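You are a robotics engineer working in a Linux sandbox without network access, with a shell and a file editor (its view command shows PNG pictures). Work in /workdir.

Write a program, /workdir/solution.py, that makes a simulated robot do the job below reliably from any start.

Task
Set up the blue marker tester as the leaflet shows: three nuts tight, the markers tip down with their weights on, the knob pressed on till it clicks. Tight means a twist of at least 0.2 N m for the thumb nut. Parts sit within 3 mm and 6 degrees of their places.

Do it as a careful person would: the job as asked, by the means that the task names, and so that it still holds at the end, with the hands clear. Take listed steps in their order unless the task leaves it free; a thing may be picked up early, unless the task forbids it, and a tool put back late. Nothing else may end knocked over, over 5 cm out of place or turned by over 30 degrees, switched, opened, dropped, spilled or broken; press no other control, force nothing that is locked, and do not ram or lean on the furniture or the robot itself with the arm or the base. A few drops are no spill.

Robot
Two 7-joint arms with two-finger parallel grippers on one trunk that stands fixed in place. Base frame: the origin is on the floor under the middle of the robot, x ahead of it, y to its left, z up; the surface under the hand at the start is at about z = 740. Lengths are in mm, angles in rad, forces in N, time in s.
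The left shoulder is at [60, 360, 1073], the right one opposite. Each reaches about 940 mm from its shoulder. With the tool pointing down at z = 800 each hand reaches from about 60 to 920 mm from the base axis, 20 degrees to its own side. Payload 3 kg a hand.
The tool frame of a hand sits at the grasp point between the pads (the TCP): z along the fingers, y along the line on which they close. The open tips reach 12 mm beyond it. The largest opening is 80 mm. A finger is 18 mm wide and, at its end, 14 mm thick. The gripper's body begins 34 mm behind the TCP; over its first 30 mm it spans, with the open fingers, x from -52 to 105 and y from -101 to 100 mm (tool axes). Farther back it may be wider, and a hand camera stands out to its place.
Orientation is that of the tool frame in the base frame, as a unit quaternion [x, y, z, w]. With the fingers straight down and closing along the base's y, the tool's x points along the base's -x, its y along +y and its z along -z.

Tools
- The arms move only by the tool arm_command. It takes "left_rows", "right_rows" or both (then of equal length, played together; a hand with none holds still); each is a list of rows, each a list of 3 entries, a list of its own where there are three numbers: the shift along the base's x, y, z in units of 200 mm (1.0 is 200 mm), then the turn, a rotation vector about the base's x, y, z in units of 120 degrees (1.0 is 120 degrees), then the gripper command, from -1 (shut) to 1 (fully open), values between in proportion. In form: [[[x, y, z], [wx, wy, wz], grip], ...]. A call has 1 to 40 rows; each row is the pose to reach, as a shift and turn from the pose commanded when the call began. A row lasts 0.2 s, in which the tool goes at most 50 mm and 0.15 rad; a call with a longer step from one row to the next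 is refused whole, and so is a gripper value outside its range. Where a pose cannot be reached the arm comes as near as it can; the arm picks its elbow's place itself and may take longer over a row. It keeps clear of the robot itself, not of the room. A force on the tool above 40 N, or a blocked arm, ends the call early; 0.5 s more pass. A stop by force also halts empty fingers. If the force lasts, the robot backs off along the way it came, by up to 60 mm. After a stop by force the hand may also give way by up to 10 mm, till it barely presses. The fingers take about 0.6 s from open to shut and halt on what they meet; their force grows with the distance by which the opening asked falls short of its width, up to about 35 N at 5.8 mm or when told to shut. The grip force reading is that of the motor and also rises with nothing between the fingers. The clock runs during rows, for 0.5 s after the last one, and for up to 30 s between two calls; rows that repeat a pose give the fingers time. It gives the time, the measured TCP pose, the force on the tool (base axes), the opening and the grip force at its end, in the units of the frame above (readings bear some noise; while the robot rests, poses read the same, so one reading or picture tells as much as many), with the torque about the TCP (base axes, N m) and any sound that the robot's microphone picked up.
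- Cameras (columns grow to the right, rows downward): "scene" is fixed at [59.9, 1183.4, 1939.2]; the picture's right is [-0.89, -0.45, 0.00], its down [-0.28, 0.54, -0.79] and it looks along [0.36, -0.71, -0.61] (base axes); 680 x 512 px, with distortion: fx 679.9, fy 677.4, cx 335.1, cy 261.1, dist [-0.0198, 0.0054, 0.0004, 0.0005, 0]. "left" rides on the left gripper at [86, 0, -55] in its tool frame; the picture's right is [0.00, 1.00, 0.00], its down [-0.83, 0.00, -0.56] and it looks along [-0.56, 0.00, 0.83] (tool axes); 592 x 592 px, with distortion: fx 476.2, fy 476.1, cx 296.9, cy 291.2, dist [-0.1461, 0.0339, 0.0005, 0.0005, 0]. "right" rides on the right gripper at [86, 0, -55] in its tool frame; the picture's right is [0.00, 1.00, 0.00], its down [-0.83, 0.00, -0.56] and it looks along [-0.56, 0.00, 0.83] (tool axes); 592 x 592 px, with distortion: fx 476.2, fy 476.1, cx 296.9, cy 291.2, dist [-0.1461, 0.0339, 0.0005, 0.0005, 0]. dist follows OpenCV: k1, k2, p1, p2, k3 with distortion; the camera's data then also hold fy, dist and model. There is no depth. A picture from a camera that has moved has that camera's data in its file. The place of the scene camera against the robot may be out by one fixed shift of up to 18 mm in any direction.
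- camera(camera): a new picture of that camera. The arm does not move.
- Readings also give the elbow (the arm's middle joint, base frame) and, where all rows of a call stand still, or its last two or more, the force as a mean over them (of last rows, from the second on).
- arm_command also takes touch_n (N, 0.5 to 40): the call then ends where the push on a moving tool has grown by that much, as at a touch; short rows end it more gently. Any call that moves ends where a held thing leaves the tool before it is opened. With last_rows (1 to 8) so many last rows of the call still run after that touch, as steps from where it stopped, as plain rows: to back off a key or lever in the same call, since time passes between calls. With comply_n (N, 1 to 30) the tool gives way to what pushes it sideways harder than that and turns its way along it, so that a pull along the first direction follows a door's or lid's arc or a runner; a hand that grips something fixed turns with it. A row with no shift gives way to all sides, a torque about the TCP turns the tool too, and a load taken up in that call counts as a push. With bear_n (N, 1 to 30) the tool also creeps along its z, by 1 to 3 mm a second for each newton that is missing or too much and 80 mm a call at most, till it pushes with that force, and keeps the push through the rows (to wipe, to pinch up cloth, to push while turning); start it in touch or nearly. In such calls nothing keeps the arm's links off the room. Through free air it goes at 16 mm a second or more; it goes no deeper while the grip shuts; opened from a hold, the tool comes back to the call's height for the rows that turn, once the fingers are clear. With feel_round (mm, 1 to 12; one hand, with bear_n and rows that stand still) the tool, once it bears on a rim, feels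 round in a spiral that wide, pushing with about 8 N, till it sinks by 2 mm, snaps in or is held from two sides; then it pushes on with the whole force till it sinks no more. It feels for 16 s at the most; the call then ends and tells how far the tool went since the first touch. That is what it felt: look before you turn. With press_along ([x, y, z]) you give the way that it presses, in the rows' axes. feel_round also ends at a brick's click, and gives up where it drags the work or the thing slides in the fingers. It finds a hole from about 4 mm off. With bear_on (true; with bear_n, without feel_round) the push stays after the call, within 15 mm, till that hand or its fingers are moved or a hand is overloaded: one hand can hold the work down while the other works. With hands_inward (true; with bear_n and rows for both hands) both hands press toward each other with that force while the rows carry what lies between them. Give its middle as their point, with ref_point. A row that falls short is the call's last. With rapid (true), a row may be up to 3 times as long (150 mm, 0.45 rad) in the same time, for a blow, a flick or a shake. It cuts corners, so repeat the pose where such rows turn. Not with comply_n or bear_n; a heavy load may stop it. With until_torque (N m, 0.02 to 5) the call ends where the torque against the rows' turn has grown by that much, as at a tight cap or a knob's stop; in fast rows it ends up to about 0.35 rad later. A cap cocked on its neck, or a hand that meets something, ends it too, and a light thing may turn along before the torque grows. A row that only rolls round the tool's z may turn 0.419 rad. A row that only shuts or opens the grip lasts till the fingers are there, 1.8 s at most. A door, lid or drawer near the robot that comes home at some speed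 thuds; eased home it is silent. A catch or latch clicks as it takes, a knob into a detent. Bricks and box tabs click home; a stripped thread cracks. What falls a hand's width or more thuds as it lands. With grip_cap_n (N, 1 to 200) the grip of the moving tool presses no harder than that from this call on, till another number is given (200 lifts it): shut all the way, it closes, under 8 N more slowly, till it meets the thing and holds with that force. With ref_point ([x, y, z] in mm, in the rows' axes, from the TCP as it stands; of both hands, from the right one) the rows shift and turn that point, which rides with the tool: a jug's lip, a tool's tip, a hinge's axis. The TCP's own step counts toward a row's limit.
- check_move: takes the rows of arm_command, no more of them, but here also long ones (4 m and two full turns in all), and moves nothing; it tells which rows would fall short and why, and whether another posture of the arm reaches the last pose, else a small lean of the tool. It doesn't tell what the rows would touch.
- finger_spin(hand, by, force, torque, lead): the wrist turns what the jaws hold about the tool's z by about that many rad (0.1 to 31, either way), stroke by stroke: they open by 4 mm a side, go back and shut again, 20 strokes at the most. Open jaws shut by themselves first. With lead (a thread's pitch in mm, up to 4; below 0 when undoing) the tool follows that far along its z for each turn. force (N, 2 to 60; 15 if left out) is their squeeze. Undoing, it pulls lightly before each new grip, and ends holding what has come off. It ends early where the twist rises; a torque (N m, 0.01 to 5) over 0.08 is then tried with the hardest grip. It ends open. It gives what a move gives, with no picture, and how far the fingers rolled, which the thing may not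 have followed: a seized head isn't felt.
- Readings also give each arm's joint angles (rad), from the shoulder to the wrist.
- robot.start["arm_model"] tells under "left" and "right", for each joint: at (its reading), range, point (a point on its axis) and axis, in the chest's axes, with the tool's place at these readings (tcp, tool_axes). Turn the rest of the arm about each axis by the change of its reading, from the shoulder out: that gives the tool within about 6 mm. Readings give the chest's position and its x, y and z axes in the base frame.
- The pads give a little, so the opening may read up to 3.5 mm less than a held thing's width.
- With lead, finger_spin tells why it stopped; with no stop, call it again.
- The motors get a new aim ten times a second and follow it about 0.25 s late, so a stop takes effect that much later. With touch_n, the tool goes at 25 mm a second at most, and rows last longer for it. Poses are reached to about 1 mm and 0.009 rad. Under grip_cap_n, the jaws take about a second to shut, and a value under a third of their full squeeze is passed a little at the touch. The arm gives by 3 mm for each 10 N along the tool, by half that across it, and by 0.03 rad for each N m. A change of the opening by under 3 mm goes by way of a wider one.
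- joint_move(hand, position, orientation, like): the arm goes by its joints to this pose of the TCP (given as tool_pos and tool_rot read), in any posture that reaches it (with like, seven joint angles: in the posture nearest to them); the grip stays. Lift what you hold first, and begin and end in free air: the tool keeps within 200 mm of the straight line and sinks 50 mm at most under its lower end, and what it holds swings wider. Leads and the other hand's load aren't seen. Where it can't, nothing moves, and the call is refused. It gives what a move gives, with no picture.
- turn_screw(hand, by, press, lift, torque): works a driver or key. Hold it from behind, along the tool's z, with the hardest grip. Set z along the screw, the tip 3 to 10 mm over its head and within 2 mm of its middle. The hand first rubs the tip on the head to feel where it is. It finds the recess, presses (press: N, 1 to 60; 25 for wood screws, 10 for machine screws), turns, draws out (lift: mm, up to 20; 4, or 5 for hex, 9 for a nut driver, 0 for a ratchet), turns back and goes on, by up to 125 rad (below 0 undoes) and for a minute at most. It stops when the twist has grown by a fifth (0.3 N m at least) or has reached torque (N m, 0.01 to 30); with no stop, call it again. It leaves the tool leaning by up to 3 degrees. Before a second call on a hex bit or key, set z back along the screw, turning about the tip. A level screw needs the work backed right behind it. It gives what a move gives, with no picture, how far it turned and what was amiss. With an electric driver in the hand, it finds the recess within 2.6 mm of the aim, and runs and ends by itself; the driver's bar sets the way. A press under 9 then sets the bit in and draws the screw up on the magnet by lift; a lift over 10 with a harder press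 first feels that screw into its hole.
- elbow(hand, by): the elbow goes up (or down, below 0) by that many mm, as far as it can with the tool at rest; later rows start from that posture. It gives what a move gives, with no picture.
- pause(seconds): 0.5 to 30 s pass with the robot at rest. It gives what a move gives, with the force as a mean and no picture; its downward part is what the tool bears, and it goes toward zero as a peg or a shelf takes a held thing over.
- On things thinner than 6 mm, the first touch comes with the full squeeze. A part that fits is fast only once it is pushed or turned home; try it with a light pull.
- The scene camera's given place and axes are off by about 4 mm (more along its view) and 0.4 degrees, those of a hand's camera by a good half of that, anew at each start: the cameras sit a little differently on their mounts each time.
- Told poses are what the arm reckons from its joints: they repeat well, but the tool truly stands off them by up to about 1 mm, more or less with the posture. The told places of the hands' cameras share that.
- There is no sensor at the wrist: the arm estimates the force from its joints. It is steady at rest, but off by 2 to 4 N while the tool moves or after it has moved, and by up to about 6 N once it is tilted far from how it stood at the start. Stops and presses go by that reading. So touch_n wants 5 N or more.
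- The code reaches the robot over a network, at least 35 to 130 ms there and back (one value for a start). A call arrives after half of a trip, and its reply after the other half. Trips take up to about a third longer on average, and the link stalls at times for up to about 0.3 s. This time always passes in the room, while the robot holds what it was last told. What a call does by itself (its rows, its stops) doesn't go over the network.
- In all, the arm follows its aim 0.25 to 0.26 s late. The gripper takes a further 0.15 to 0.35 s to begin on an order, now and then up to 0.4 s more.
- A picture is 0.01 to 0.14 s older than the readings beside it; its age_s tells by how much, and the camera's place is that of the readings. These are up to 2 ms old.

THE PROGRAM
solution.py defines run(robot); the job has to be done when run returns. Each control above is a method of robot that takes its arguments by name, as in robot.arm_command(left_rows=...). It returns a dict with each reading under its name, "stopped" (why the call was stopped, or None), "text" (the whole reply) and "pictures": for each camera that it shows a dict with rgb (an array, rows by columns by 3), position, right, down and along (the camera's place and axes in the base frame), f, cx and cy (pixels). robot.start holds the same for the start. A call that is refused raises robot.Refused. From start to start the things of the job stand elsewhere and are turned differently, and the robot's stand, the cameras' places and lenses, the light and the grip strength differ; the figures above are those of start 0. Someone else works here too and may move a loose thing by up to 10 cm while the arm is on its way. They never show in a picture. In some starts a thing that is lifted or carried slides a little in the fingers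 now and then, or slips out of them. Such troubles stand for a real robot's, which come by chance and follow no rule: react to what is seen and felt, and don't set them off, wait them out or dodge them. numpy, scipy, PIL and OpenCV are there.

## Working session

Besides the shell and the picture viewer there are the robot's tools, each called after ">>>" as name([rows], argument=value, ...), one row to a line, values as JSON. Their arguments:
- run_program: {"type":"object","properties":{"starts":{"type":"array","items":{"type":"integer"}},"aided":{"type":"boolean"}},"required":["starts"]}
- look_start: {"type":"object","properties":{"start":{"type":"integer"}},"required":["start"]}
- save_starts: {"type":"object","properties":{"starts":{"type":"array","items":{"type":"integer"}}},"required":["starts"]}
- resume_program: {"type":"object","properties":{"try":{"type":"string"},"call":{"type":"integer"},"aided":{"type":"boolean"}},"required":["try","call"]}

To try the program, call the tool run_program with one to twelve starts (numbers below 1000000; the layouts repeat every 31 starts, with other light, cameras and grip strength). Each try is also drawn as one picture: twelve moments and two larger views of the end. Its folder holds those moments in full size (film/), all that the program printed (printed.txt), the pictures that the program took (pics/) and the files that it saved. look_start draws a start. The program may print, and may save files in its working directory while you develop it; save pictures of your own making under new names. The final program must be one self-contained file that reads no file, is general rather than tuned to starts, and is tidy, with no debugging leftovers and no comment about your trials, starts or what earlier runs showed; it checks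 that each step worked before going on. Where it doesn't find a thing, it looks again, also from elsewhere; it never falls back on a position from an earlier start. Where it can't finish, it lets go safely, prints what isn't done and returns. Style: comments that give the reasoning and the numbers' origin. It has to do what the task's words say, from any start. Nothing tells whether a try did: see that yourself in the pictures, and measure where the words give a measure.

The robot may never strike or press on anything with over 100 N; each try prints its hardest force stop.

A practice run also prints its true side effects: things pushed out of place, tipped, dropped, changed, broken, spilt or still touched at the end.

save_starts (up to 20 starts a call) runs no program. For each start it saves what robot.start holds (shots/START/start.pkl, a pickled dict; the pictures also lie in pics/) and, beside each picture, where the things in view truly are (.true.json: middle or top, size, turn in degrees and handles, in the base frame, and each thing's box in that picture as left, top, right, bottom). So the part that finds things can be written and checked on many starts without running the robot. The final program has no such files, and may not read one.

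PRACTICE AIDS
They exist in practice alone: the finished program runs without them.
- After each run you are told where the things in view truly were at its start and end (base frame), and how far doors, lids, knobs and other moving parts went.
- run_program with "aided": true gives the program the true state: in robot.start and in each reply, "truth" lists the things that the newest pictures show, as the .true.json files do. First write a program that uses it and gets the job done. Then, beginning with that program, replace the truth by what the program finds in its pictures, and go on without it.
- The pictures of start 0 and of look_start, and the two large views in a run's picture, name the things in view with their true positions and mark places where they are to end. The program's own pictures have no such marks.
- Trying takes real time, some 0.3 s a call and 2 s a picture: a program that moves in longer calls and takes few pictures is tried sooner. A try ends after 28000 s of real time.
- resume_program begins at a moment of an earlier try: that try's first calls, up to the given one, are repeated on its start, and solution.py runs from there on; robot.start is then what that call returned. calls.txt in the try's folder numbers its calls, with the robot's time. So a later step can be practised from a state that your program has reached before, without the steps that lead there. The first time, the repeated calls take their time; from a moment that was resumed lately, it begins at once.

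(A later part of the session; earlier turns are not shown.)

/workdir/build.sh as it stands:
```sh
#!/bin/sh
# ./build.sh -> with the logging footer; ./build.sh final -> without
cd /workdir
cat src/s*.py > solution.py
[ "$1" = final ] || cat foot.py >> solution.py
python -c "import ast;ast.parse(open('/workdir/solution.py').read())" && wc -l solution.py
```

```bash
cd /workdir; cat src/s6_plan.py
```

```text
# ---------------------------------------------------------------- where a hand can be

SIDES = {'left': 1, 'right': -1}
DOWN = np.diag([-1.0, 1.0, -1.0])  # the tool's axes with the fingers straight down
# From the arm's model: the wrist's centre lies 207 mm behind the grasp point and 88 mm toward the
# shoulder. Upper arm and forearm together span 719 mm; 4 mm are kept in hand.
WRIST_BACK, WRIST_ASIDE, UPPER_ARM, FOREARM, SPAN = 207, 88, 327, 393, 715
RELEASE = 10  # mm by which the fingers open to let go
ROLL_FREEDOM = 138  # degrees to either side of the last joint's middle; it has 164

# The hand's bulk in the tool frame: palm, body, sensor box, camera with its stalk, wrist link and handle.
HAND = Shape(Box((-20, -102, -62), (20, 102, -35)), Box((-31, -102, -110), (31, 102, -62)),
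             Box((-52, -17, -82), (-28, 17, -46)), Box((78, -15, -84), (112, 15, -53)),
             Box((30, -10, -105), (85, 10, -72)), pin(45, -200, -110), Box((-22, -90, -155), (22, -25, -115)))


@functools.cache
def fingers(shut, wide):
    """The room that the fingers sweep between two openings."""
    sections = (9, 0.5, 14, -8, 12), (10, 2, 21, -17, -8), (11, 2, 28, -35, -17)
    return Shape(*(Box((-x, min(ys), back), (x, max(ys), front)) for x, inner, outer, back, front in sections
                   for ys in np.outer([1, -1], [shut / 2 + inner, wide / 2 + outer])))


def shoulder(side):
    return np.array([60.0, 360.0 * SIDES[side], 1073.0])


def nearer_side(point):
    return min(SIDES, key=lambda side: np.linalg.norm(point - shoulder(side)))


def wrist_centres(side, ps, Rs):
    z = Rs[..., 2]
    back = ps - WRIST_BACK * z
    toward = shoulder(side) - back
    return back, back + WRIST_ASIDE * unit(toward - (toward * z).sum(-1, keepdims=True) * z)


def stretch(side, ps, Rs):
    return np.linalg.norm(wrist_centres(side, ps, Rs)[1] - shoulder(side), axis=-1)


def lean_and_roll(side, ps, Rs):
    """Splits the tool's turn into its lean from straight down (a level rotation vector), its yaw, and that
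    yaw less the one at which the last joint stands in the middle of its range."""
    z = Rs[..., 2]
    lean = unit(np.cross(-UP, z)) * np.arccos(np.clip(-z[..., 2:], -1, 1))
    level = turn(-lean) @ Rs @ DOWN
    out = ps - shoulder(side)
    middle = np.arctan2(out[..., 1], out[..., 0]) - SIDES[side] * np.pi / 4
    roll = (np.arctan2(level[..., 1, 0], level[..., 0, 0]) - middle + np.pi) % (2 * np.pi) - np.pi
    return lean, middle + roll, roll


BALL = 60 * sphere_of_axes(18)
BALL = BALL[BALL[:, 2] < 1]


def arm_points(side, ps, Rs):
    """Points on the underside of wrist and forearm. The arm picks its elbow itself, so only half of the
    elbow's possible rise is counted on. The forearm bulges toward the robot's middle."""
    back, wrist = wrist_centres(side, ps, Rs)
    home = shoulder(side) - wrist
    span = np.linalg.norm(home, axis=-1, keepdims=True)
    rise = 0.5 * np.arccos(np.clip((FOREARM ** 2 + span ** 2 - UPPER_ARM ** 2) / (2 * FOREARM * span), -1, 1))
    forearm = unit(unit(home) + UP * np.tan(rise))
    inward = unit(np.cross(UP, home)) * SIDES[side]
    centres = np.stack([back - 12 * Rs[..., 2], wrist, wrist + 70 * inward, wrist + 70 * inward + 80 * forearm,
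                        wrist + 90 * forearm, wrist + 180 * forearm], 1)
    return (centres[:, :, None] + BALL).reshape(len(ps), -1, 3)


def posture_prices(side, ps, Rs, rise):
    """What speaks against each of these tool poses; infinite where the arm can't be there or rise from there."""
    lean, _, roll = lean_and_roll(side, ps, Rs)
    lean, roll = np.degrees(np.linalg.norm(lean, axis=1)), np.degrees(np.abs(roll))
    span = np.maximum(stretch(side, ps, Rs), stretch(side, ps + rise * UP, Rs))
    price = (lean / 22) ** 2 + (roll / 110) ** 4 + (np.maximum(span - 700, 0) / 15) ** 2 + 6 * np.abs(Rs[:, 2, 1])
    return np.where((span < SPAN) & (roll < ROLL_FREEDOM) & (lean < 56), price, np.inf)


class Room:
    """The relief, grown sideways by about 1, 3, 6 and 12 mm, to tell how freely a hand can be somewhere."""
    PRICES = np.array([np.inf, 9, 3, 1, 0])  # for clearing none, one ... all of them

    def __init__(self, relief):
        self.layers = np.stack([grown(relief.heights, radius) for radius in (0, 1, 2.5, 5.5)], -1)

    def sinking(self, side, ps, Rs, shut, wide, load=None, every=1):
        """Per pose and layer: how deep the hand is in it. The finger tips keep 1.5 mm over what is below
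        them, the rest 4 mm. The hand's bulk always keeps 3 mm to the sides: a stud would else pass between its points."""
        groups = [(fingers(shut, wide).skin(4.6), 1.5), (HAND.skin(9), 4)] + ([] if load is None else [(load, 0)])
        clouds = [(points[::every] @ Rs.transpose(0, 2, 1) + ps[:, None], gap) for points, gap in groups]
        clouds.append((arm_points(side, ps, Rs)[:, ::every], 4))
        depths = np.array([(self.layers[cell_of(cloud)] - cloud[..., 2:]).max(1) + gap for cloud, gap in clouds])
        depths[1, :, 0] = depths[1, :, 1]
        return depths.max(0)

    def cheapest(self, side, ps, Rs, prices, shut, wides, bound):
        """The best of some priced tool poses once the room is counted in, if it is under the bound: its
        price, the pose, and the opening that has room there."""
        best = bound, None, None
        for extra, wide in zip((0, 3), wides):
            able = np.flatnonzero(prices + extra < best[0])
            if len(able):
                able = able[self.sinking(side, ps[able], Rs[able], shut, wide, every=17)[:, 0] <= 0]
            for batch in np.array_split(able[np.argsort(prices[able])], len(able) // 6 + 1):
                if not len(batch) or prices[batch[0]] + extra >= best[0]:
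                    break
                sinking = self.sinking(side, ps[batch], Rs[batch], shut, wide)
                if np.abs(Rs[batch, 2, 1]).max() > 0.05:
                    above = ps[batch] + 18 * approach(Rs[batch])
                    sinking = np.maximum(sinking, self.sinking(side, above, Rs[batch], shut, wide))
                total = prices[batch] + extra + self.PRICES[(sinking <= 0).sum(1)]
                i = np.argmin(total)
                if total[i] < best[0]:
                    best = total[i], Pose(ps[batch[i]], Rs[batch[i]]), wide
        return best


def approach(Rs):
    """The steepest way out of a grasp that keeps the part between the open fingers."""
    closing = Rs[..., 1]
    return unit(UP - closing * closing[..., 2:])


def between(side, start, end, shares):
    """Tool poses on the way from start to end. The yaw goes round the way that the last joint can."""
    leans, yaws, _ = lean_and_roll(side, np.array([start.p, end.p]), np.array([start.R, end.R]))
    weights = np.c_[1 - shares, shares]
    return weights @ [start.p, end.p], turn(weights @ leans) @ turn(np.outer(weights @ yaws, UP)) @ DOWN


def sweep(side, start, end):
    """The mm and the radians between two tool poses."""
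    leans, yaws, _ = lean_and_roll(side, np.array([start.p, end.p]), np.array([start.R, end.R]))
    return np.linalg.norm(end.p - start.p), np.linalg.norm(leans[1] - leans[0]) + abs(yaws[1] - yaws[0])


def hop(room, side, start, end, shut, wide, load):
    """The lowest way up, across and down that keeps 14 mm above everything: the mm by which it is out
    of reach, and its two corners."""
    length, angle = sweep(side, start, end)
    shares = np.linspace(0, 1, int(max(length / 12, angle / 0.08)) + 2)
    lifts = np.maximum(room.sinking(side, *between(side, start, end, shares), shut, wide, load)[:, -1] + 14, 0)
    slopes = np.arange(-300, 301, 5.0)
    firsts = np.max(lifts - slopes[:, None] * shares, axis=1)
    seconds = firsts + slopes
    beyond = sum(np.maximum(stretch(side, pose.p + np.outer(rises, UP), pose.R) - max(SPAN, stretch(side, pose.p, pose.R)), 0)
                 for pose, rises in ((start, firsts), (end, seconds)))
    i = np.argmin(firsts ** 2 + seconds ** 2 + 1e5 * beyond)
    return beyond[i], [start.shifted(firsts[i] * UP), end.shifted(seconds[i] * UP)]


def within_reach(side, pose, span):
    """The pose, drawn toward the shoulder as far as need be."""
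    while stretch(side, pose.p, pose.R) > span:
        pose = pose.shifted(2 * unit((shoulder(side) - pose.p) * [1, 1, 0]))
    return pose


def route(room, side, start, end, *bulk):
    """The corners of a free way. Where the arm can't rise high enough for the straight one, it goes round
    by a point nearer to its shoulder."""
    beyond, corners = hop(room, side, start, end, *bulk)
    for distance, angle, anchor in itertools.product((60, 130), (0, 45, -45, 90, -90), (end, start)):
        if beyond < 1:
            break
        via = anchor.shifted(about_z(angle) @ unit((shoulder(side) - anchor.p) * [1, 1, 0]) * distance)
        (one, there), (other, on) = hop(room, side, start, via, *bulk), hop(room, side, via, end, *bulk)
        if one + other < beyond and stretch(side, via.p, via.R) < SPAN:
            beyond, corners = one + other, there + on
    return [within_reach(side, corner, SPAN + 2) for corner in corners]


def vantage(room, relief, side, tool, opening, centre, earlier=(), load=None):
    """A pose near the tool's, turned like it or with the fingers straight down, from which the camera
    sees a place from close by, past the things round it, and from another side than the earlier views.
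    A hand with a load stays turned as it is, and has only the upper part of its picture free."""
    upright = turn(UP * lean_and_roll(side, tool.p, tool.R)[1]) @ DOWN
    turns, rows = ((tool.R, upright), (-0.1, 0.05, 0.2, 0.35)) if load is None else ((tool.R,), (-0.4, -0.25, -0.1, 0.05))
    rays = unit([(x, y, 1) for x in (-0.35, 0, 0.35) for y in rows])
    Rs = np.array([R for R in turns for _ in range(4 * len(rays))])
    sights = np.concatenate([distance * rays @ (R @ NOMINAL_MOUNT.R).T for R in turns for distance in (150, 190, 240, 300)])
    ps = centre - sights - Rs @ NOMINAL_MOUNT.p
    worth = np.array([np.mean(~relief.hides(centre + 0.2 * BALL * [1, 1, -1], centre - sight)) for sight in sights])
    worth -= np.linalg.norm(ps - tool.p, axis=1) / 600 + 3 * np.maximum(unit(sights)[:, 2] + 0.72, 0)
    for view in earlier:
        worth += np.minimum(np.linalg.norm(unit(sights) - unit(centre - view.eye), axis=1), 0.6)
    worth -= 9 * (stretch(side, ps, Rs) > SPAN) + 9 * (room.sinking(side, ps, Rs, opening, opening, load, every=3)[:, -1] > -8)
    i = np.argmax(worth)
    return Pose(ps[i], Rs[i]) if worth[i] > -5 else within_reach(side, tool.shifted(60 * UP), SPAN)


# ---------------------------------------------------------------- grasps

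@dataclass(eq=False)
class Grasp:
    tool: Pose    # in the part's frame
    pitch: float  # degrees between the fingers and the part's axis
    price: float


@functools.cache
def grasps(kind):
    """Ways to pinch a part across its axis, the surest first: those in which the pads cover much of it."""
    low, high = kind.zone
    axis = np.outer(np.arange(low + 0.25, high, 0.5), UP)
    across = Pose(R=about_z(90 * (kind is BAR)))
    skin = across.inverse()(kind.shape.skin(4))
    pitches = [3, 6, 10, 15, 20, 25, 31, 37, 42, 47, 55]
    pitches += [72, 90, 108] * (kind not in (DISC, BAR)) + [125, 133, 140, 160, 175] * (kind in SMALL_KINDS)
    found = []
    for pitch in [0, *pitches, *np.negative(pitches).tolist()]:
        R = turn([0, np.radians(pitch), 0]) @ DOWN
        # The finger tips' corners are 12 mm beyond the grasp point and 9 mm beside it. They must clear
        # the table, whether the part stands on it, lies on it or is upside down.
        along, aside = np.abs(R[[2, 0]]) @ [9, 0, 12] + 1.8
        spread = np.array([0, 2.5, 5, 9, 13, 16.2, -4])
        if abs(pitch) < 60:
            heights = (DISC_FACE if kind is DISC else max(kind.bottom, high - 38)) + along + spread
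        else:
            heights = kind.top - along - spread if abs(pitch) > 120 else (low + high) / 2 + np.array([0, -4, 4])
        asides = (0, -20, 20) if kind is BAR else (0, np.sign(pitch) * (aside + 0.2 - kind.width / 2))[:1 + (28 < abs(pitch) < 150)]
        for height, aside in itertools.product(heights, asides):
            tool = Pose([aside, 0, height], R)
            # The pads reach from -9 to 9 across the fingers and from -7.5 to 10 along them.
            x, _, z = tool.inverse()(axis + [aside * (kind is BAR), 0, 0]).T
            covered = 0.5 * np.count_nonzero((np.abs(x) < 8.5) & (z > -7.5) & (z < 10))
            inside = tool.inverse()(skin)
            if covered >= 4.5 and not (HAND.holds(inside - 4 * UP).any() or
                                       fingers(kind.width + 2, kind.width + 14).holds(inside - 1.5 * UP).any()):
                found.append(Grasp(across @ tool, pitch, 6 * (1 - min(covered / min(high - low, 15), 1)) ** 1.5 + abs(aside) / 10))
    return sorted(found, key=lambda grasp: grasp.price)


def yaws_about(pose, angles, tool):
    frames = pose.R @ turn(np.outer(np.radians(angles), UP))
    return frames @ tool.p + pose.p, frames @ tool.R


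def round_about(kind, pose, tool):
    """The tool poses that hold a part this way, from all the sides from which it is alike. If it lies, one of
    them has both fingers at the same height."""
    above = np.degrees(np.arctan2(pose.R[2, 1], pose.R[2, 0])) if kind.turned and 4 < pose.tilt < 176 else 0
    return yaws_about(pose, above + np.arange(0, 360, 7.5 if kind.turned else 180), tool)


def ends_of(thing):
    """The poses that a thing can be taken to have: one that is alike at both ends has two."""
    poses = [thing.pose] + [thing.pose @ Pose(R=DOWN)] * thing.kind.two_ended
    return [pose for pose in poses if not thing.kind.two_ended or pose.tilt < 115]


@dataclass
class Plan:
    price: float
    picking: float  # the pick's share of the price
    side: str
    grasp: Grasp
    pick: Pose
    opening: float
    place: Pose

    @property
    def source(self):
        return self.pick @ self.grasp.tool.inverse()

    @property
    def target(self):
        return self.place @ self.grasp.tool.inverse()


def plan_move(room, thing, rests, sides=SIDES):
    """The best way to take a thing and set it down, or None. rests gives, for a grasp, groups of tool poses
    in which it may be set down, each with a price and the height from which it has to come."""
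    kind, best, options = thing.kind, None, []
    for grasp, side, part in itertools.product(grasps(kind), sides, ends_of(thing)):
        ps, Rs = round_about(kind, part, grasp.tool)
        if Rs[:, 2, 2].min() > -0.55 or (side, grasp.pitch) in thing.barred:
            continue
        picks = ps, Rs, posture_prices(side, ps, Rs, 60)
        for extra, ps, Rs, rise in rests(grasp) if np.isfinite(picks[2].min()) else ():
            places = ps, Rs, posture_prices(side, ps, Rs, rise)
            options.append((grasp.price + extra + picks[2].min() + places[2].min(), extra, side, grasp, picks, places))
    for least, extra, side, grasp, picks, places in sorted(options, key=lambda option: option[0]):
        bound = best.price - 0.2 if best else 99
        if least >= bound:
            break
        bound -= grasp.price + extra
        picking, pick, opening = room.cheapest(side, *picks, kind.width, kind.width + np.array([14, 7]), bound - places[2].min())
        if pick:
            placing, place, _ = room.cheapest(side, *places, kind.width, [kind.width + RELEASE], bound - picking)
            if place:
                best = Plan(grasp.price + extra + picking + placing, picking, side, grasp, pick, opening, place)
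    return best


def seated_at(kind, goal, rise):
    """For plan_move: the part is to be fitted at the goal."""
    return lambda grasp: [((grasp.pitch / 30) ** 2, *round_about(kind, goal, grasp.tool), rise)] * (abs(grasp.pitch) <= kind.lean)


def tip_in_view(goal, rise):
    """For plan_move: a marker is to be fitted at the goal. The camera sees its tip only from across the bar."""
    def rests(grasp):
        for price, ps, Rs, _ in seated_at(MARKER, goal, rise)(grasp):
            eyes = goal.inverse()(ps + Rs @ NOMINAL_MOUNT.p) - MARKER.bottom * UP
            # The bar's edge is 18 mm beside the tip and 54 mm over it; the nose needs 4 mm more.
            clear = np.abs(eyes[:, 0]) > 22 / 54 * eyes[:, 2]
            yield from ((price + extra, ps[these], Rs[these], rise) for extra, these in ((0, clear), (4, ~clear)) if these.any())
    return rests


def at_rest(kind, pose):
    """How a part that is let go in this pose comes to rest on the table."""
    axis = unit(pose.axis * ([1, 1, 0] if 45 < pose.tilt < 135 else UP))
    height = TABLE + (underside(kind, axis) if kind.turned else -kind.bottom)
    return Pose(pose.p, swing(pose.axis, axis) @ pose.R).at_height(height)


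def can_be_raised(room, kind, spot, headings, sides):
    """Whether a part that lies at the spot with these headings can be taken to stand it up. For that the
    hand leans halfway toward the part's top, with the camera on its upper side."""
    grasp = next(grasp for grasp in grasps(kind) if grasp.pitch == -47 and grasp.tool.p[0])
    ps, Rs = yaws_about(Pose([*spot, TABLE + kind.width / 2]), headings, Pose(R=turn([0, np.pi / 2, 0])) @ grasp.tool)
    return np.any([(posture_prices(side, ps, Rs, 60) < 6) & (room.sinking(
        side, ps, Rs, kind.width, kind.width + 14, every=3)[:, 2] <= 0) for side in sides], axis=0)


def on_table(room, thing, spots, goal):
    """For plan_move: the part is to stand at one of the spots. One that lies or is upside down may need
    stages for that, and a marker can only lie. Let go within 15 degrees of a rest, a short part rocks into it."""
    kind = thing.kind
    now = min(pose.tilt for pose in ends_of(thing))
    stages = [(90, 0)] if kind is MARKER else [(0, 0), (90, 20), (180, 40)][:1 + (now > 45) + (now > 135)]
    places = []
    for (attitude, extra), (price, spot, yaws) in itertools.product(stages, spots):
        stays = attitude > 0 and abs(attitude - now) < 45
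        price += extra + 10 * thing.moves * stays
        if attitude == 90:
            ready = can_be_raised(room, kind, spot, yaws, SIDES if kind in SMALL_KINDS else [nearer_side(goal)])
            places += [(90, price, spot, yaws[ready]), (90, price + 12 + 12 * stays, spot, yaws[~ready])]
        else:
            places.append((attitude, price, spot, yaws))

    def rests(grasp):
        sign = 1 if grasp.pitch > 0 else -1
        for attitude, price, spot, yaws in places:
            off = abs(grasp.pitch) - attitude
            for slant, drop in itertools.product((0, 8, 15)[:3 if abs(off) > 30 and kind in SMALL_KINDS else 1], (0, 3)):
                if len(yaws) and abs(off) - slant < 56 and (drop == 0 or abs(grasp.pitch) > 30):
                    R = turn([0, -sign * np.radians(attitude + np.sign(off) * slant), 0])
                    height = TABLE + drop + (underside(kind, R[:, 2]) if kind.turned else -kind.bottom)
                    yield (price + (off / 30) ** 2 + slant / 4 + drop,
                           *yaws_about(Pose([*spot, height]), yaws + 180 * (sign > 0), Pose(R=R) @ grasp.tool), 40)
    return rests


def free_spots(relief, kind, near, goal):
    """Bare places for a part, with a price and the yaws at which it fits there: the best one that both hands
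    reach, and the best one for the hand that is nearer to the goal. What the hand must pass over is kept away."""
    clear, tall = relief.clearance(TABLE + 1), relief.clearance(TABLE + 39)
    cells = CELLS[::4, ::4].reshape(-1, 2)
    distances = np.array([np.linalg.norm(cells - shoulder(side)[:2], axis=-1) for side in SIDES])
    nearer = list(SIDES).index(nearer_side(goal))
    long = kind in (BAR, MARKER)
    found = []
    for price, distance in (0, distances.max(0)), (1, distances[nearer]):
        able = cells[(distance < 740) & (distances.min(0) > 400) & (cells[:, 0] > 430)]
        choices = []
        for yaw in (0, 45, 90, 135) if long else (0,):
            along = about_z(yaw)[:2, int(kind is BAR)] * long
            spine = able[:, None] + np.linspace(-1, 1, 15)[:, None] * along * (kind.size - kind.width / 2)
            gap = clear[cell_of(spine)].min(1) - (kind.width / 2 if long else kind.size)
            worth = np.minimum(gap, 38) + 0.2 * np.minimum(tall[cell_of(able)], 130) - 0.02 * np.linalg.norm(able - near[:2], axis=1)
            i = np.argmax(worth - 99 * (gap < 6))
            choices.append((price + (64 - worth[i]) / 10 + 99 * (gap[i] < 6), able[i], np.arange(yaw, 360, 180 if long else 15)))
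        found += sorted(choices, key=lambda choice: choice[0])[:2]
    return found


def plan_strokes(room, nut):
    """The hand that turns a nut best, its first pose, and the degrees that it can then turn clockwise."""
    best = 0, None, None, 0
    for side, pitch in itertools.product(SIDES, (0, 3, -3, 6, -6, 10, -10, 15, -15)):
        R = turn([0, np.radians(pitch), 0]) @ DOWN
        ps, Rs = round_about(NUT, nut, Pose([0, 0, 7.8 + abs(pitch) / 8], R))
        roll = lean_and_roll(side, ps, Rs)[2]
        free = (np.abs(roll) < np.radians(116)) & (stretch(side, ps + 15 * UP, Rs) < SPAN)
        if free.any():
            free[free] = room.sinking(side, ps[free], Rs[free], NUT.width, NUT.width + RELEASE)[:, 2] <= 0
        for is_free, run in itertools.groupby(np.argsort(-roll), key=lambda i: free[i]):
            run = list(run)
            angle = 7.5 * (len(run) - 1)
            # Only a hand that stands straight on the nut may roll fast.
            worth = angle / (1 + 0.3 * abs(pitch)) * is_free
            if worth > best[0]:
                best = worth, side, Pose(ps[run[0]], Rs[run[0]]), angle
    return best[1:]


# ---------------------------------------------------------------- raking

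class Rake:
    """A marker in the hand reaches 110 mm beyond the fingers, into gaps and over the rack. It hooks a part
    by its hole or pushes it from behind. held: the marker's pose in the tool frame."""
    WAYS = np.array([about_z(angle)[:2, 0] for angle in range(0, 360, 15)])
    BACKLASH = 2.5  # mm that the marker goes before it meets the part

    def __init__(self, relief, side, held, thing):
        self.side, self.room, self.start = side, Room(relief), thing.pose.p[:2]
        kind, floor = thing.kind, thing.skin(4)[:, 2].min()
        hooks = kind in (RING, NUT, BUSH) and not 25 < thing.pose.tilt < 155
        # The marker's nose is 5.3 mm in radius. A pushed part veers off, so it is looked at after 30 mm.
        self.behind = 0 if hooks else kind.width / 2 + 5.3 + self.BACKLASH
        self.lengths = (14, 40, 80) if hooks else (12, 20, 30)
        self.height = floor + (7 if hooks and kind is NUT else 3.5)
        self.gaps = relief.clearance(floor + 2) - kind.width / 2
        near = np.min([np.linalg.norm(CELLS - shoulder(side)[:2], axis=-1) for side in SIDES], axis=0)
        open_ground = (self.gaps > 17) & (relief.clearance(TABLE + 39) > 60) & (near < 780)
        self.distances = cv2.distanceTransform((~open_ground).astype(np.uint8), cv2.DIST_L2, 5) * CELL
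        self.arrived = open_ground[cell_of(self.start)]
        slants = np.repeat([0, 12, 24], 24)
        markers = [Pose(R=about_z(15 * i) @ turn([0, np.radians(slant), 0])) for i, slant in enumerate(slants)]
        tools = [marker @ Pose(-MARKER.bottom * UP) @ held.inverse() for marker in markers]
        self.overhangs = np.array([marker.axis[:2] for marker in markers]) * (thing.skin(4)[:, 2].max() - self.height)
        self.ps, self.Rs = np.array([tool.p for tool in tools]), np.array([tool.R for tool in tools])
        self.extras, self.load = slants * (0.25 if hooks else 0.7), held(MARKER.shape.skin(4))
        self.prices = functools.cache(self.prices_at)

    def prices_at(self, x, y):
        """What speaks against each way of holding the marker with its tip here."""
        ps = self.ps + [x, y, self.height]
        prices = self.extras + posture_prices(self.side, ps, self.Rs, 40)
        able = np.isfinite(prices)
        if able.any():
            sinking = self.room.sinking(self.side, ps[able], self.Rs[able], MARKER.width, MARKER.width, self.load, every=3)
            prices[able] += Room.PRICES[(sinking <= 0).sum(1)]
        return prices

    def tips(self, start, end):
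        way = unit(np.subtract(end, start))
        return start - way * self.behind, end - way * (self.behind - self.BACKLASH)

    def plan(self):
        """Searches for the cheapest strokes that take the part to open ground. Gives the tool poses at the
        ends of the first one and the part's place after it, or None."""
        steps = np.arange(2, self.lengths[-1] + 1, 2)
        queue, done = [(0, 0, (tuple(self.start),), None)], set()
        while queue and len(done) < 1500:
            _, spent, places, first = heapq.heappop(queue)
            here = np.array(places[-1])
            if tuple(here // 4) in done:
                continue
            if len(places) > 1:
                tips = self.tips(places[-2], here)
                prices = np.max([self.prices(*np.round(tip / 2) * 2) for tip in np.linspace(*tips, 3)], axis=0)
                # A marker that leans far over the part would come down on top of it.
                prices[self.overhangs @ unit(here - places[-2]) > 7] = np.inf
                i = np.argmin(prices)
                if np.isinf(prices[i]):
                    continue
                spent += prices[i] / 5
                first = first or (*(Pose(self.ps[i] + [*tip, self.height], self.Rs[i]) for tip in tips), here)
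                if not self.distances[cell_of(here)]:
                    return first
            done.add(tuple(here // 4))
            paths = here + self.WAYS[:, None] * steps[:, None]
            gaps = self.gaps[cell_of(paths)]
            # The map errs on the safe side, so a part may graze a wall, at a price. One that lies against or
            # on something must move away from it.
            free = np.minimum.accumulate(gaps >= np.minimum(self.gaps[cell_of(here)] - 1 + 0.4 * steps, -5), axis=1)
            rubbing = np.cumsum(np.clip(4 - gaps, 0, 6) / 40 + np.clip(-1.5 - gaps, 0, 3.5) / 4, axis=1)
            for way, length in itertools.product(range(len(self.WAYS)), self.lengths):
                if free[way, (k := length // 2 - 1)]:
                    price = spent + 3 + length / 50 + rubbing[way, k]
                    guess = 6 * self.distances[cell_of(paths[way, k])] / self.lengths[-1]
                    heapq.heappush(queue, (price + guess, price, (*places, tuple(paths[way, k])), first))
        return None
```

```bash
cd /workdir; cat dev.py foot.py inject.py /tmp/exp.py; ls runs | grep ^041
```

```text
import glob,pickle,time,sys
from dv import *
for _f in sorted(glob.glob('/workdir/src/s*.py')): exec(compile(open(_f).read(),_f,'exec'))
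np.set_printoptions(precision=2,suppress=True,linewidth=200)
def told(p): 
    U,_,V=np.linalg.svd(np.array([p['right'],p['down'],p['along']]).T); return Pose(p['position'],U@V)
def toolpose(d): return Pose(d['state'][d['hand']+'_tool_pos'],Rot.from_quat(d['state'][d['hand']+'_tool_rot']).as_matrix())
def overlay(view,items,centre=None,half=100,zoom=3,gamma=0.75,size=None,label=None,cover=None):
    im=view.rgb
    if centre is None: c=np.array([296,296]); half=296
    else: c=np.clip(view.project(centre),-200,800).round().astype(int)
    if size: zoom=size/(2*half)
    M=np.array([[zoom,0,(half-c[0]+.5)*zoom-.5],[0,zoom,(half-c[1]+.5)*zoom-.5]],float); n=int(round(2*half*zoom))
    o=cv2.warpAffine(im,M,(n,n),flags=cv2.INTER_CUBIC); o=(255*(o/max(np.percentile(o,99.5),60)).clip(0,1)**gamma).astype(np.uint8).copy()
    for k,(shape,pose) in enumerate(items):
        _,uv,_=view.outline(shape,pose,cover)
        for q in uv@M[:,:2].T+M[:,2]: cv2.circle(o,(int(q[0]*16),int(q[1]*16)),14,[(255,0,255),(255,255,0),(0,255,255)][k%3],-1,cv2.LINE_AA,4)
    if label: cv2.putText(o,label,(3,14),0,0.45,(255,255,255))
    return o
def tpose(t):
    return Pose(t['centre'],about_z(t['yaw']))
MOUNTS={k:Pose(*v) for k,v in pickle.load(open('/workdir/mounts0.pkl','rb')).items()}
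def views_of(n,D,mounts=None):
    casts={h:colour_cast([d['pic'] for d in D[:12] if d['hand']==h]) for h in ('left','right') if any(d['hand']==h for d in D[:12])}
    out=[]
    for d in D:
        tool=toolpose(d); h=d['hand']
        out.append(View(d['pic'],tool@(mounts[h] if mounts else MOUNTS[n,h]),casts[h],[tool(p) for p in finger_hulls(d['state'][h+'_grip_width'])]))
    return out
def load_run(name):
    S=pickle.load(open(f'/workdir/runs/{name}/shots.pkl','rb'))
    for d in S['shots']:
        d['pic']['rgb']=cv2.imdecode(d['pic']['rgb'],1); d['tool']=Pose(*d['tool'])
    S['ground']=cv2.imdecode(S['ground'],-1).astype(np.float32)+TABLE
    return S
def shot_view(S,i,*blind):
    d=S['shots'][i]; p,R,cast=S['cams'][d['hand']]
    return View(d['pic'],d['tool']@Pose(p,R),cast,[*map(d['tool'],finger_hulls(d['width'])),*blind])
def shot_things(d): return [Thing(globals()[k.upper()],Pose(p,R),c,l,f) for k,p,R,c,l,f in d['things']]
def by_call(S,c): return min(range(len(S['shots'])),key=lambda i:abs(S['shots'][i]['call']-c))


# ================================================================ DEV FOOTER
import pickle, time, traceback
np.set_printoptions(precision=1, suppress=True, linewidth=220)
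LOG = open('log.txt', 'w')
SHOTS, STATE = [], dict(truth=None, job=None, calls=0, tag='', pics=0)
TRUE = {'ring': 'thrust ring', 'nut': 'thumb nut', 'bush': 'guide bush', 'weight': 'load weight', 'knob': 'knob', 'disc': 'test disc',
        'bar': 'bridge bar', 'marker': 'test marker', 'pillar': 'pillar', 'board': 'board', 'tester': 'tester'}
def log(*a):
    job = STATE['job']
    print(f"[{job.hands.readings['time'] if job else 0:6.1f} c{STATE['calls']}]", *a, file=LOG, flush=True)
def fp(p): return 'None' if p is None else f'{p.p} T{p.tilt:.1f}'
def vs_truth(kind, pose):
    ts = [t for t in STATE['truth'] or [] if TRUE[kind.name] in t['name']]
    if pose is None or not ts: return ''
    t = min(ts, key=lambda t: np.linalg.norm(pose.p - t['centre']))
    return f" err {pose.p - t['centre']} trueT{t['tilt']}" if np.linalg.norm(pose.p - t['centre']) < 30 else ' (no truth)'
class Spy:
    def __init__(s, robot): s.r, s.start, s.Refused = robot, robot.start, robot.Refused
    def camera(s, **k):
        r = s.r.camera(**k); STATE['calls'] += 1; STATE['truth'] = r.get('truth'); return r
    def __getattr__(s, name):
        def call(**k):
            STATE['calls'] += 1
            r = getattr(s.r, name)(**k)
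            h = 'left' if 'left_rows' in k or k.get('hand') == 'left' else 'right'
            extra = [l[:160] for l in r['text'].split('\n') if not l.startswith(('left_', 'right_', 'chest', 'time', 'right joints', 'left joints', 'truth', 'stopped in', 'stops so'))]
            opts = {a: b for a, b in k.items() if 'rows' not in a}
            print(f"      . {r['time']} c{STATE['calls']} {h[0]} n{len(k.get(h + '_rows', []))} {opts or ''} p{r[h + '_tool_pos']} F{r[h + '_contact_force']} T{r[h + '_torque']} w{r[h + '_grip_width']} g{r[h + '_finger_force']:.0f} e{r[h + '_elbow'][2]:.0f}",
                  (r['stopped'] or '')[:110], extra or '', file=LOG, flush=True)
            return r
        return call
def wrap(owner, name, after=None, before=None):
    get = (lambda: owner[name]) if isinstance(owner, dict) else (lambda: getattr(owner, name))
    f = get()
    def g(*a, **k):
        if before: before(*a, **k)
        t = time.process_time(); r = f(*a, **k)
        if after: log(f'{name}:', after(r, *a, **k), f'({time.process_time() - t:.1f}s)')
        return r
    owner.__setitem__(name, g) if isinstance(owner, dict) else setattr(owner, name, g)
def pack(things): return [(t.kind.name, t.pose.p, t.pose.R, t.colour, t.lodged, t.fitted) for t in things]
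def keep(r, arm):
    job = STATE['job']
    SHOTS.append(dict(hand=arm.side, pic={**r[0], 'rgb': cv2.imencode('.png', r[0]['rgb'])[1]}, tool=(r[1].p, r[1].R), width=r[2], truth=STATE['truth'], call=STATE['calls'],
                      things=pack(job.scene.things), held=arm.thing and (job.scene.things.index(arm.thing), arm.held.p, arm.held.R),
                      step=job.steps.index(job.undone[0]) if job.undone else 18))
    return f'#{len(SHOTS) - 1}'
def plan_text(p): return 'None' if not p else f'{p.side} price {p.price:.1f} pitch {p.grasp.pitch} at {p.grasp.tool.p} open {p.opening:.0f} pick {p.pick.p} lean {180 - p.pick.tilt:.0f} yaw {p.pick.yaw + 180:.0f} place {p.place.p} lean {180 - p.place.tilt:.0f} yaw {p.place.yaw + 180:.0f}'
wrap(Arm, 'picture', keep)
wrap(Scene, 'take_stock', lambda r, s, v: ''.join(f'\n    {t.colour}{t.kind.name} {fp(t.pose)}' for t in s.things if not t.fitted or t is s.tester) + f'\n    missing {[k.name for k in s.missing(*MOVABLE)]}')
wrap(Scene, 'urgent', lambda r, s, st: [f'{t.kind.name} {fp(t.pose)}' for t in r])
wrap(Scene, 'refit', lambda r, s, t, v: f'{t.kind.name} {fp(r[0])} score {r[1]:.2f}')
wrap(Scene, "drift", lambda r, s, *a, **k: f'{r(s.tester.pose.p) - s.tester.pose.p} yaw {r.yaw:.2f}')
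wrap(Scene, 'sight', lambda r, s, st, *a: f'goal {r[0].p} mouth {r[1]}')
wrap(Arm, 'look_past_load', lambda r, a: f'held {a.held.p} load {fp(a.load)}' + vs_truth(a.thing.kind, a.load), lambda a: log('   before: held', a.held.p, fp(a.load)))
wrap(Rake, 'plan', lambda r, k: r and f'{fp(r[0])} -> {fp(r[1])} part to {r[2]}')
wrap(Job, 'rake', None, lambda j, t, m, p: print('RAKE', t.kind.name, t.pose.p))
wrap(Job, 'examine', lambda r, j, a, t, *x, **k: f'{t.kind.name} was {fp(t.pose)} seen {fp(r)}' + vs_truth(t.kind, r))
wrap(Job, 'take', None, lambda j, t, p, **k: log('TAKE', t.colour + t.kind.name, fp(t.pose), plan_text(p)))
def gauged(r, j):
    T = j.scene.tester.pose; f = lambda p, g: '%+.1f %+.1f' % tuple((p - T([*g, 0]))[:2]); S = j.steps
    print('G c', f(S[6].thing.pose.p, GUIDES[1]), *[f'| t {f(m.thing.pose([0, 0, -66]), m.at)}' + (f' w {f(w.thing.pose.p, w.at)} ={np.linalg.norm(w.thing.pose.p - j.scene.goal(w).p):.1f}' if w.thing else '') for m, w in zip(S[-6:-3], S[-3:]) if m.thing])
wrap(Job, 'gauge', gauged)
wrap(Scene, 'gauge', lambda r, s, v: f'{len(v)} views, unseen {[t.kind.name for t in r]}')
wrap(Job, 'tipping', lambda r, j, s: np.round(r, 2).tolist())
wrap(Scene, 'sight_tip', lambda r, s, *a: np.round(r, 2).tolist())
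wrap(Job, 'reseat', None, lambda j, s: print('RESEAT', s.title))
wrap(Job, 'set_aside', None, lambda j, t, p: log('ASIDE', t.kind.name))
wrap(Job, 'perform', None, lambda j, s, **k: log('STEP', s.title))
wrap(Job, 'short', lambda r, j, a, s, h: f'{r} {a.pose.p - h.p}')
wrap(globals(), 'plan_strokes', lambda r, *a: f'{r[0]} {fp(r[1])} {r[2]}')
wrap(globals(), 'true_mount', lambda r, *a: f'{r[0].p} {r[1]:.2f}')
_init = Job.__init__
def _new(j, robot): _init(j, robot); STATE['job'] = j
Job.__init__ = _new
_print, _run = print, run
def print(*a, **k):
    if 'file' in k: return _print(*a, **k)
    log('PRINT', *a)
    if not str(a[0]).startswith('Fitted'): _print(f"t{STATE['job'].hands.readings['time']:.0f} c{STATE['calls']}", *[str(x)[:200] for x in a])
def run(robot):
    try:
        _run(Spy(robot))
    except Exception:
        _print(traceback.format_exc()[-1500:]); log(traceback.format_exc())
    job = STATE['job']
    pickle.dump(dict(shots=SHOTS, ground=cv2.imencode('.png', (job.scene.ground - TABLE).astype(np.uint16))[1],
                     cams={s: (a.mount.p, a.mount.R, a.cast) for s, a in job.hands.arms.items() if a.mount}), open('shots.pkl', 'wb'))

# ================================================================ DEV: practice drops, to test the recovery
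_play = Arm.play
def _dropping(arm, rows, **options):
    rng = STATE.setdefault('rng', np.random.default_rng(int(arm.hands.robot.start['pictures']['scene']['rgb'].sum())))
    if arm.thing and not options and len(rows) > 11 and all(o == 0 for _, o in rows) and np.linalg.norm(rows[-1][0].p - rows[0][0].p) > 60 and rng.random() < DROP:
        k = int(rng.integers(len(rows) // 3, len(rows) - 2))
        print('DROP', arm.thing.kind.name, rows[min(k + 1, len(rows) - 1)][0].p.round())
        arm.hands.drive({arm: rows[:k] + [(p, arm.width + 10) for p, _ in rows[k:k + 4]]})
        name, arm.thing = arm.thing.kind.name, None
        arm.move(arm.pose.shifted(15 * UP))
        raise Trouble(f'the {name} was dropped')
    return _play(arm, rows, **options)
Arm.play, DROP = _dropping, 0.13
"""exp.py RUN CALL body.py : solution.py = src + footer + scene state of that moment + body(job)"""
import sys; sys.path.insert(0,'/workdir')
from dev import *
import base64,zlib,subprocess
run,call,body=sys.argv[1],int(sys.argv[2]),open(sys.argv[3]).read()
S=pickle.load(open(f'/workdir/runs/{run}/shots.pkl','rb'))
d=next(d for d in S['shots'] if d['call']>call)
st=dict(things=[(k,p.tolist(),R.tolist(),c,l,f) for k,p,R,c,l,f in d['things']],step=d['step'],ground=S['ground'].tobytes(),cams={s:[np.asarray(a).tolist() for a in v] for s,v in S['cams'].items()})
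blob=base64.b64encode(zlib.compress(pickle.dumps(st))).decode()
subprocess.run(['/workdir/build.sh'])
open('/workdir/solution.py','a').write(f'''
import base64, zlib
def _run(robot):
    st = pickle.loads(zlib.decompress(base64.b64decode({blob!r})))
    job = Job(robot); sc = job.scene; job.hands.clicked = st['step'] > 0
    sc.things = [Thing(globals()[k.upper()], Pose(p, R), c, l, f) for k, p, R, c, l, f in st['things']]; sc.tester = sc.things[0]
    sc.ground = cv2.imdecode(np.frombuffer(st['ground'], np.uint8), -1).astype(np.float32) + TABLE
    for s, (p, R, cast) in st['cams'].items(): job.hands.arms[s].mount, job.hands.arms[s].cast = Pose(p, R), np.array(cast)
    for step in job.steps[:st['step']]:
        step.thing = min((t for t in sc.things if t.fitted and t.kind is step.kind), key=lambda t: np.linalg.norm(t.pose.p - sc.goal(step).p))
    body(job)
{body}
''')
print('shot call',d['call'],'step',d['step'],'held',d['held'] and d['held'][0])
041_start126
041_start128
041_start129
041_start130
041_start131
041_start132
041_start134
041_start135
041_start137
041_start141
041_start143
041_start144
```

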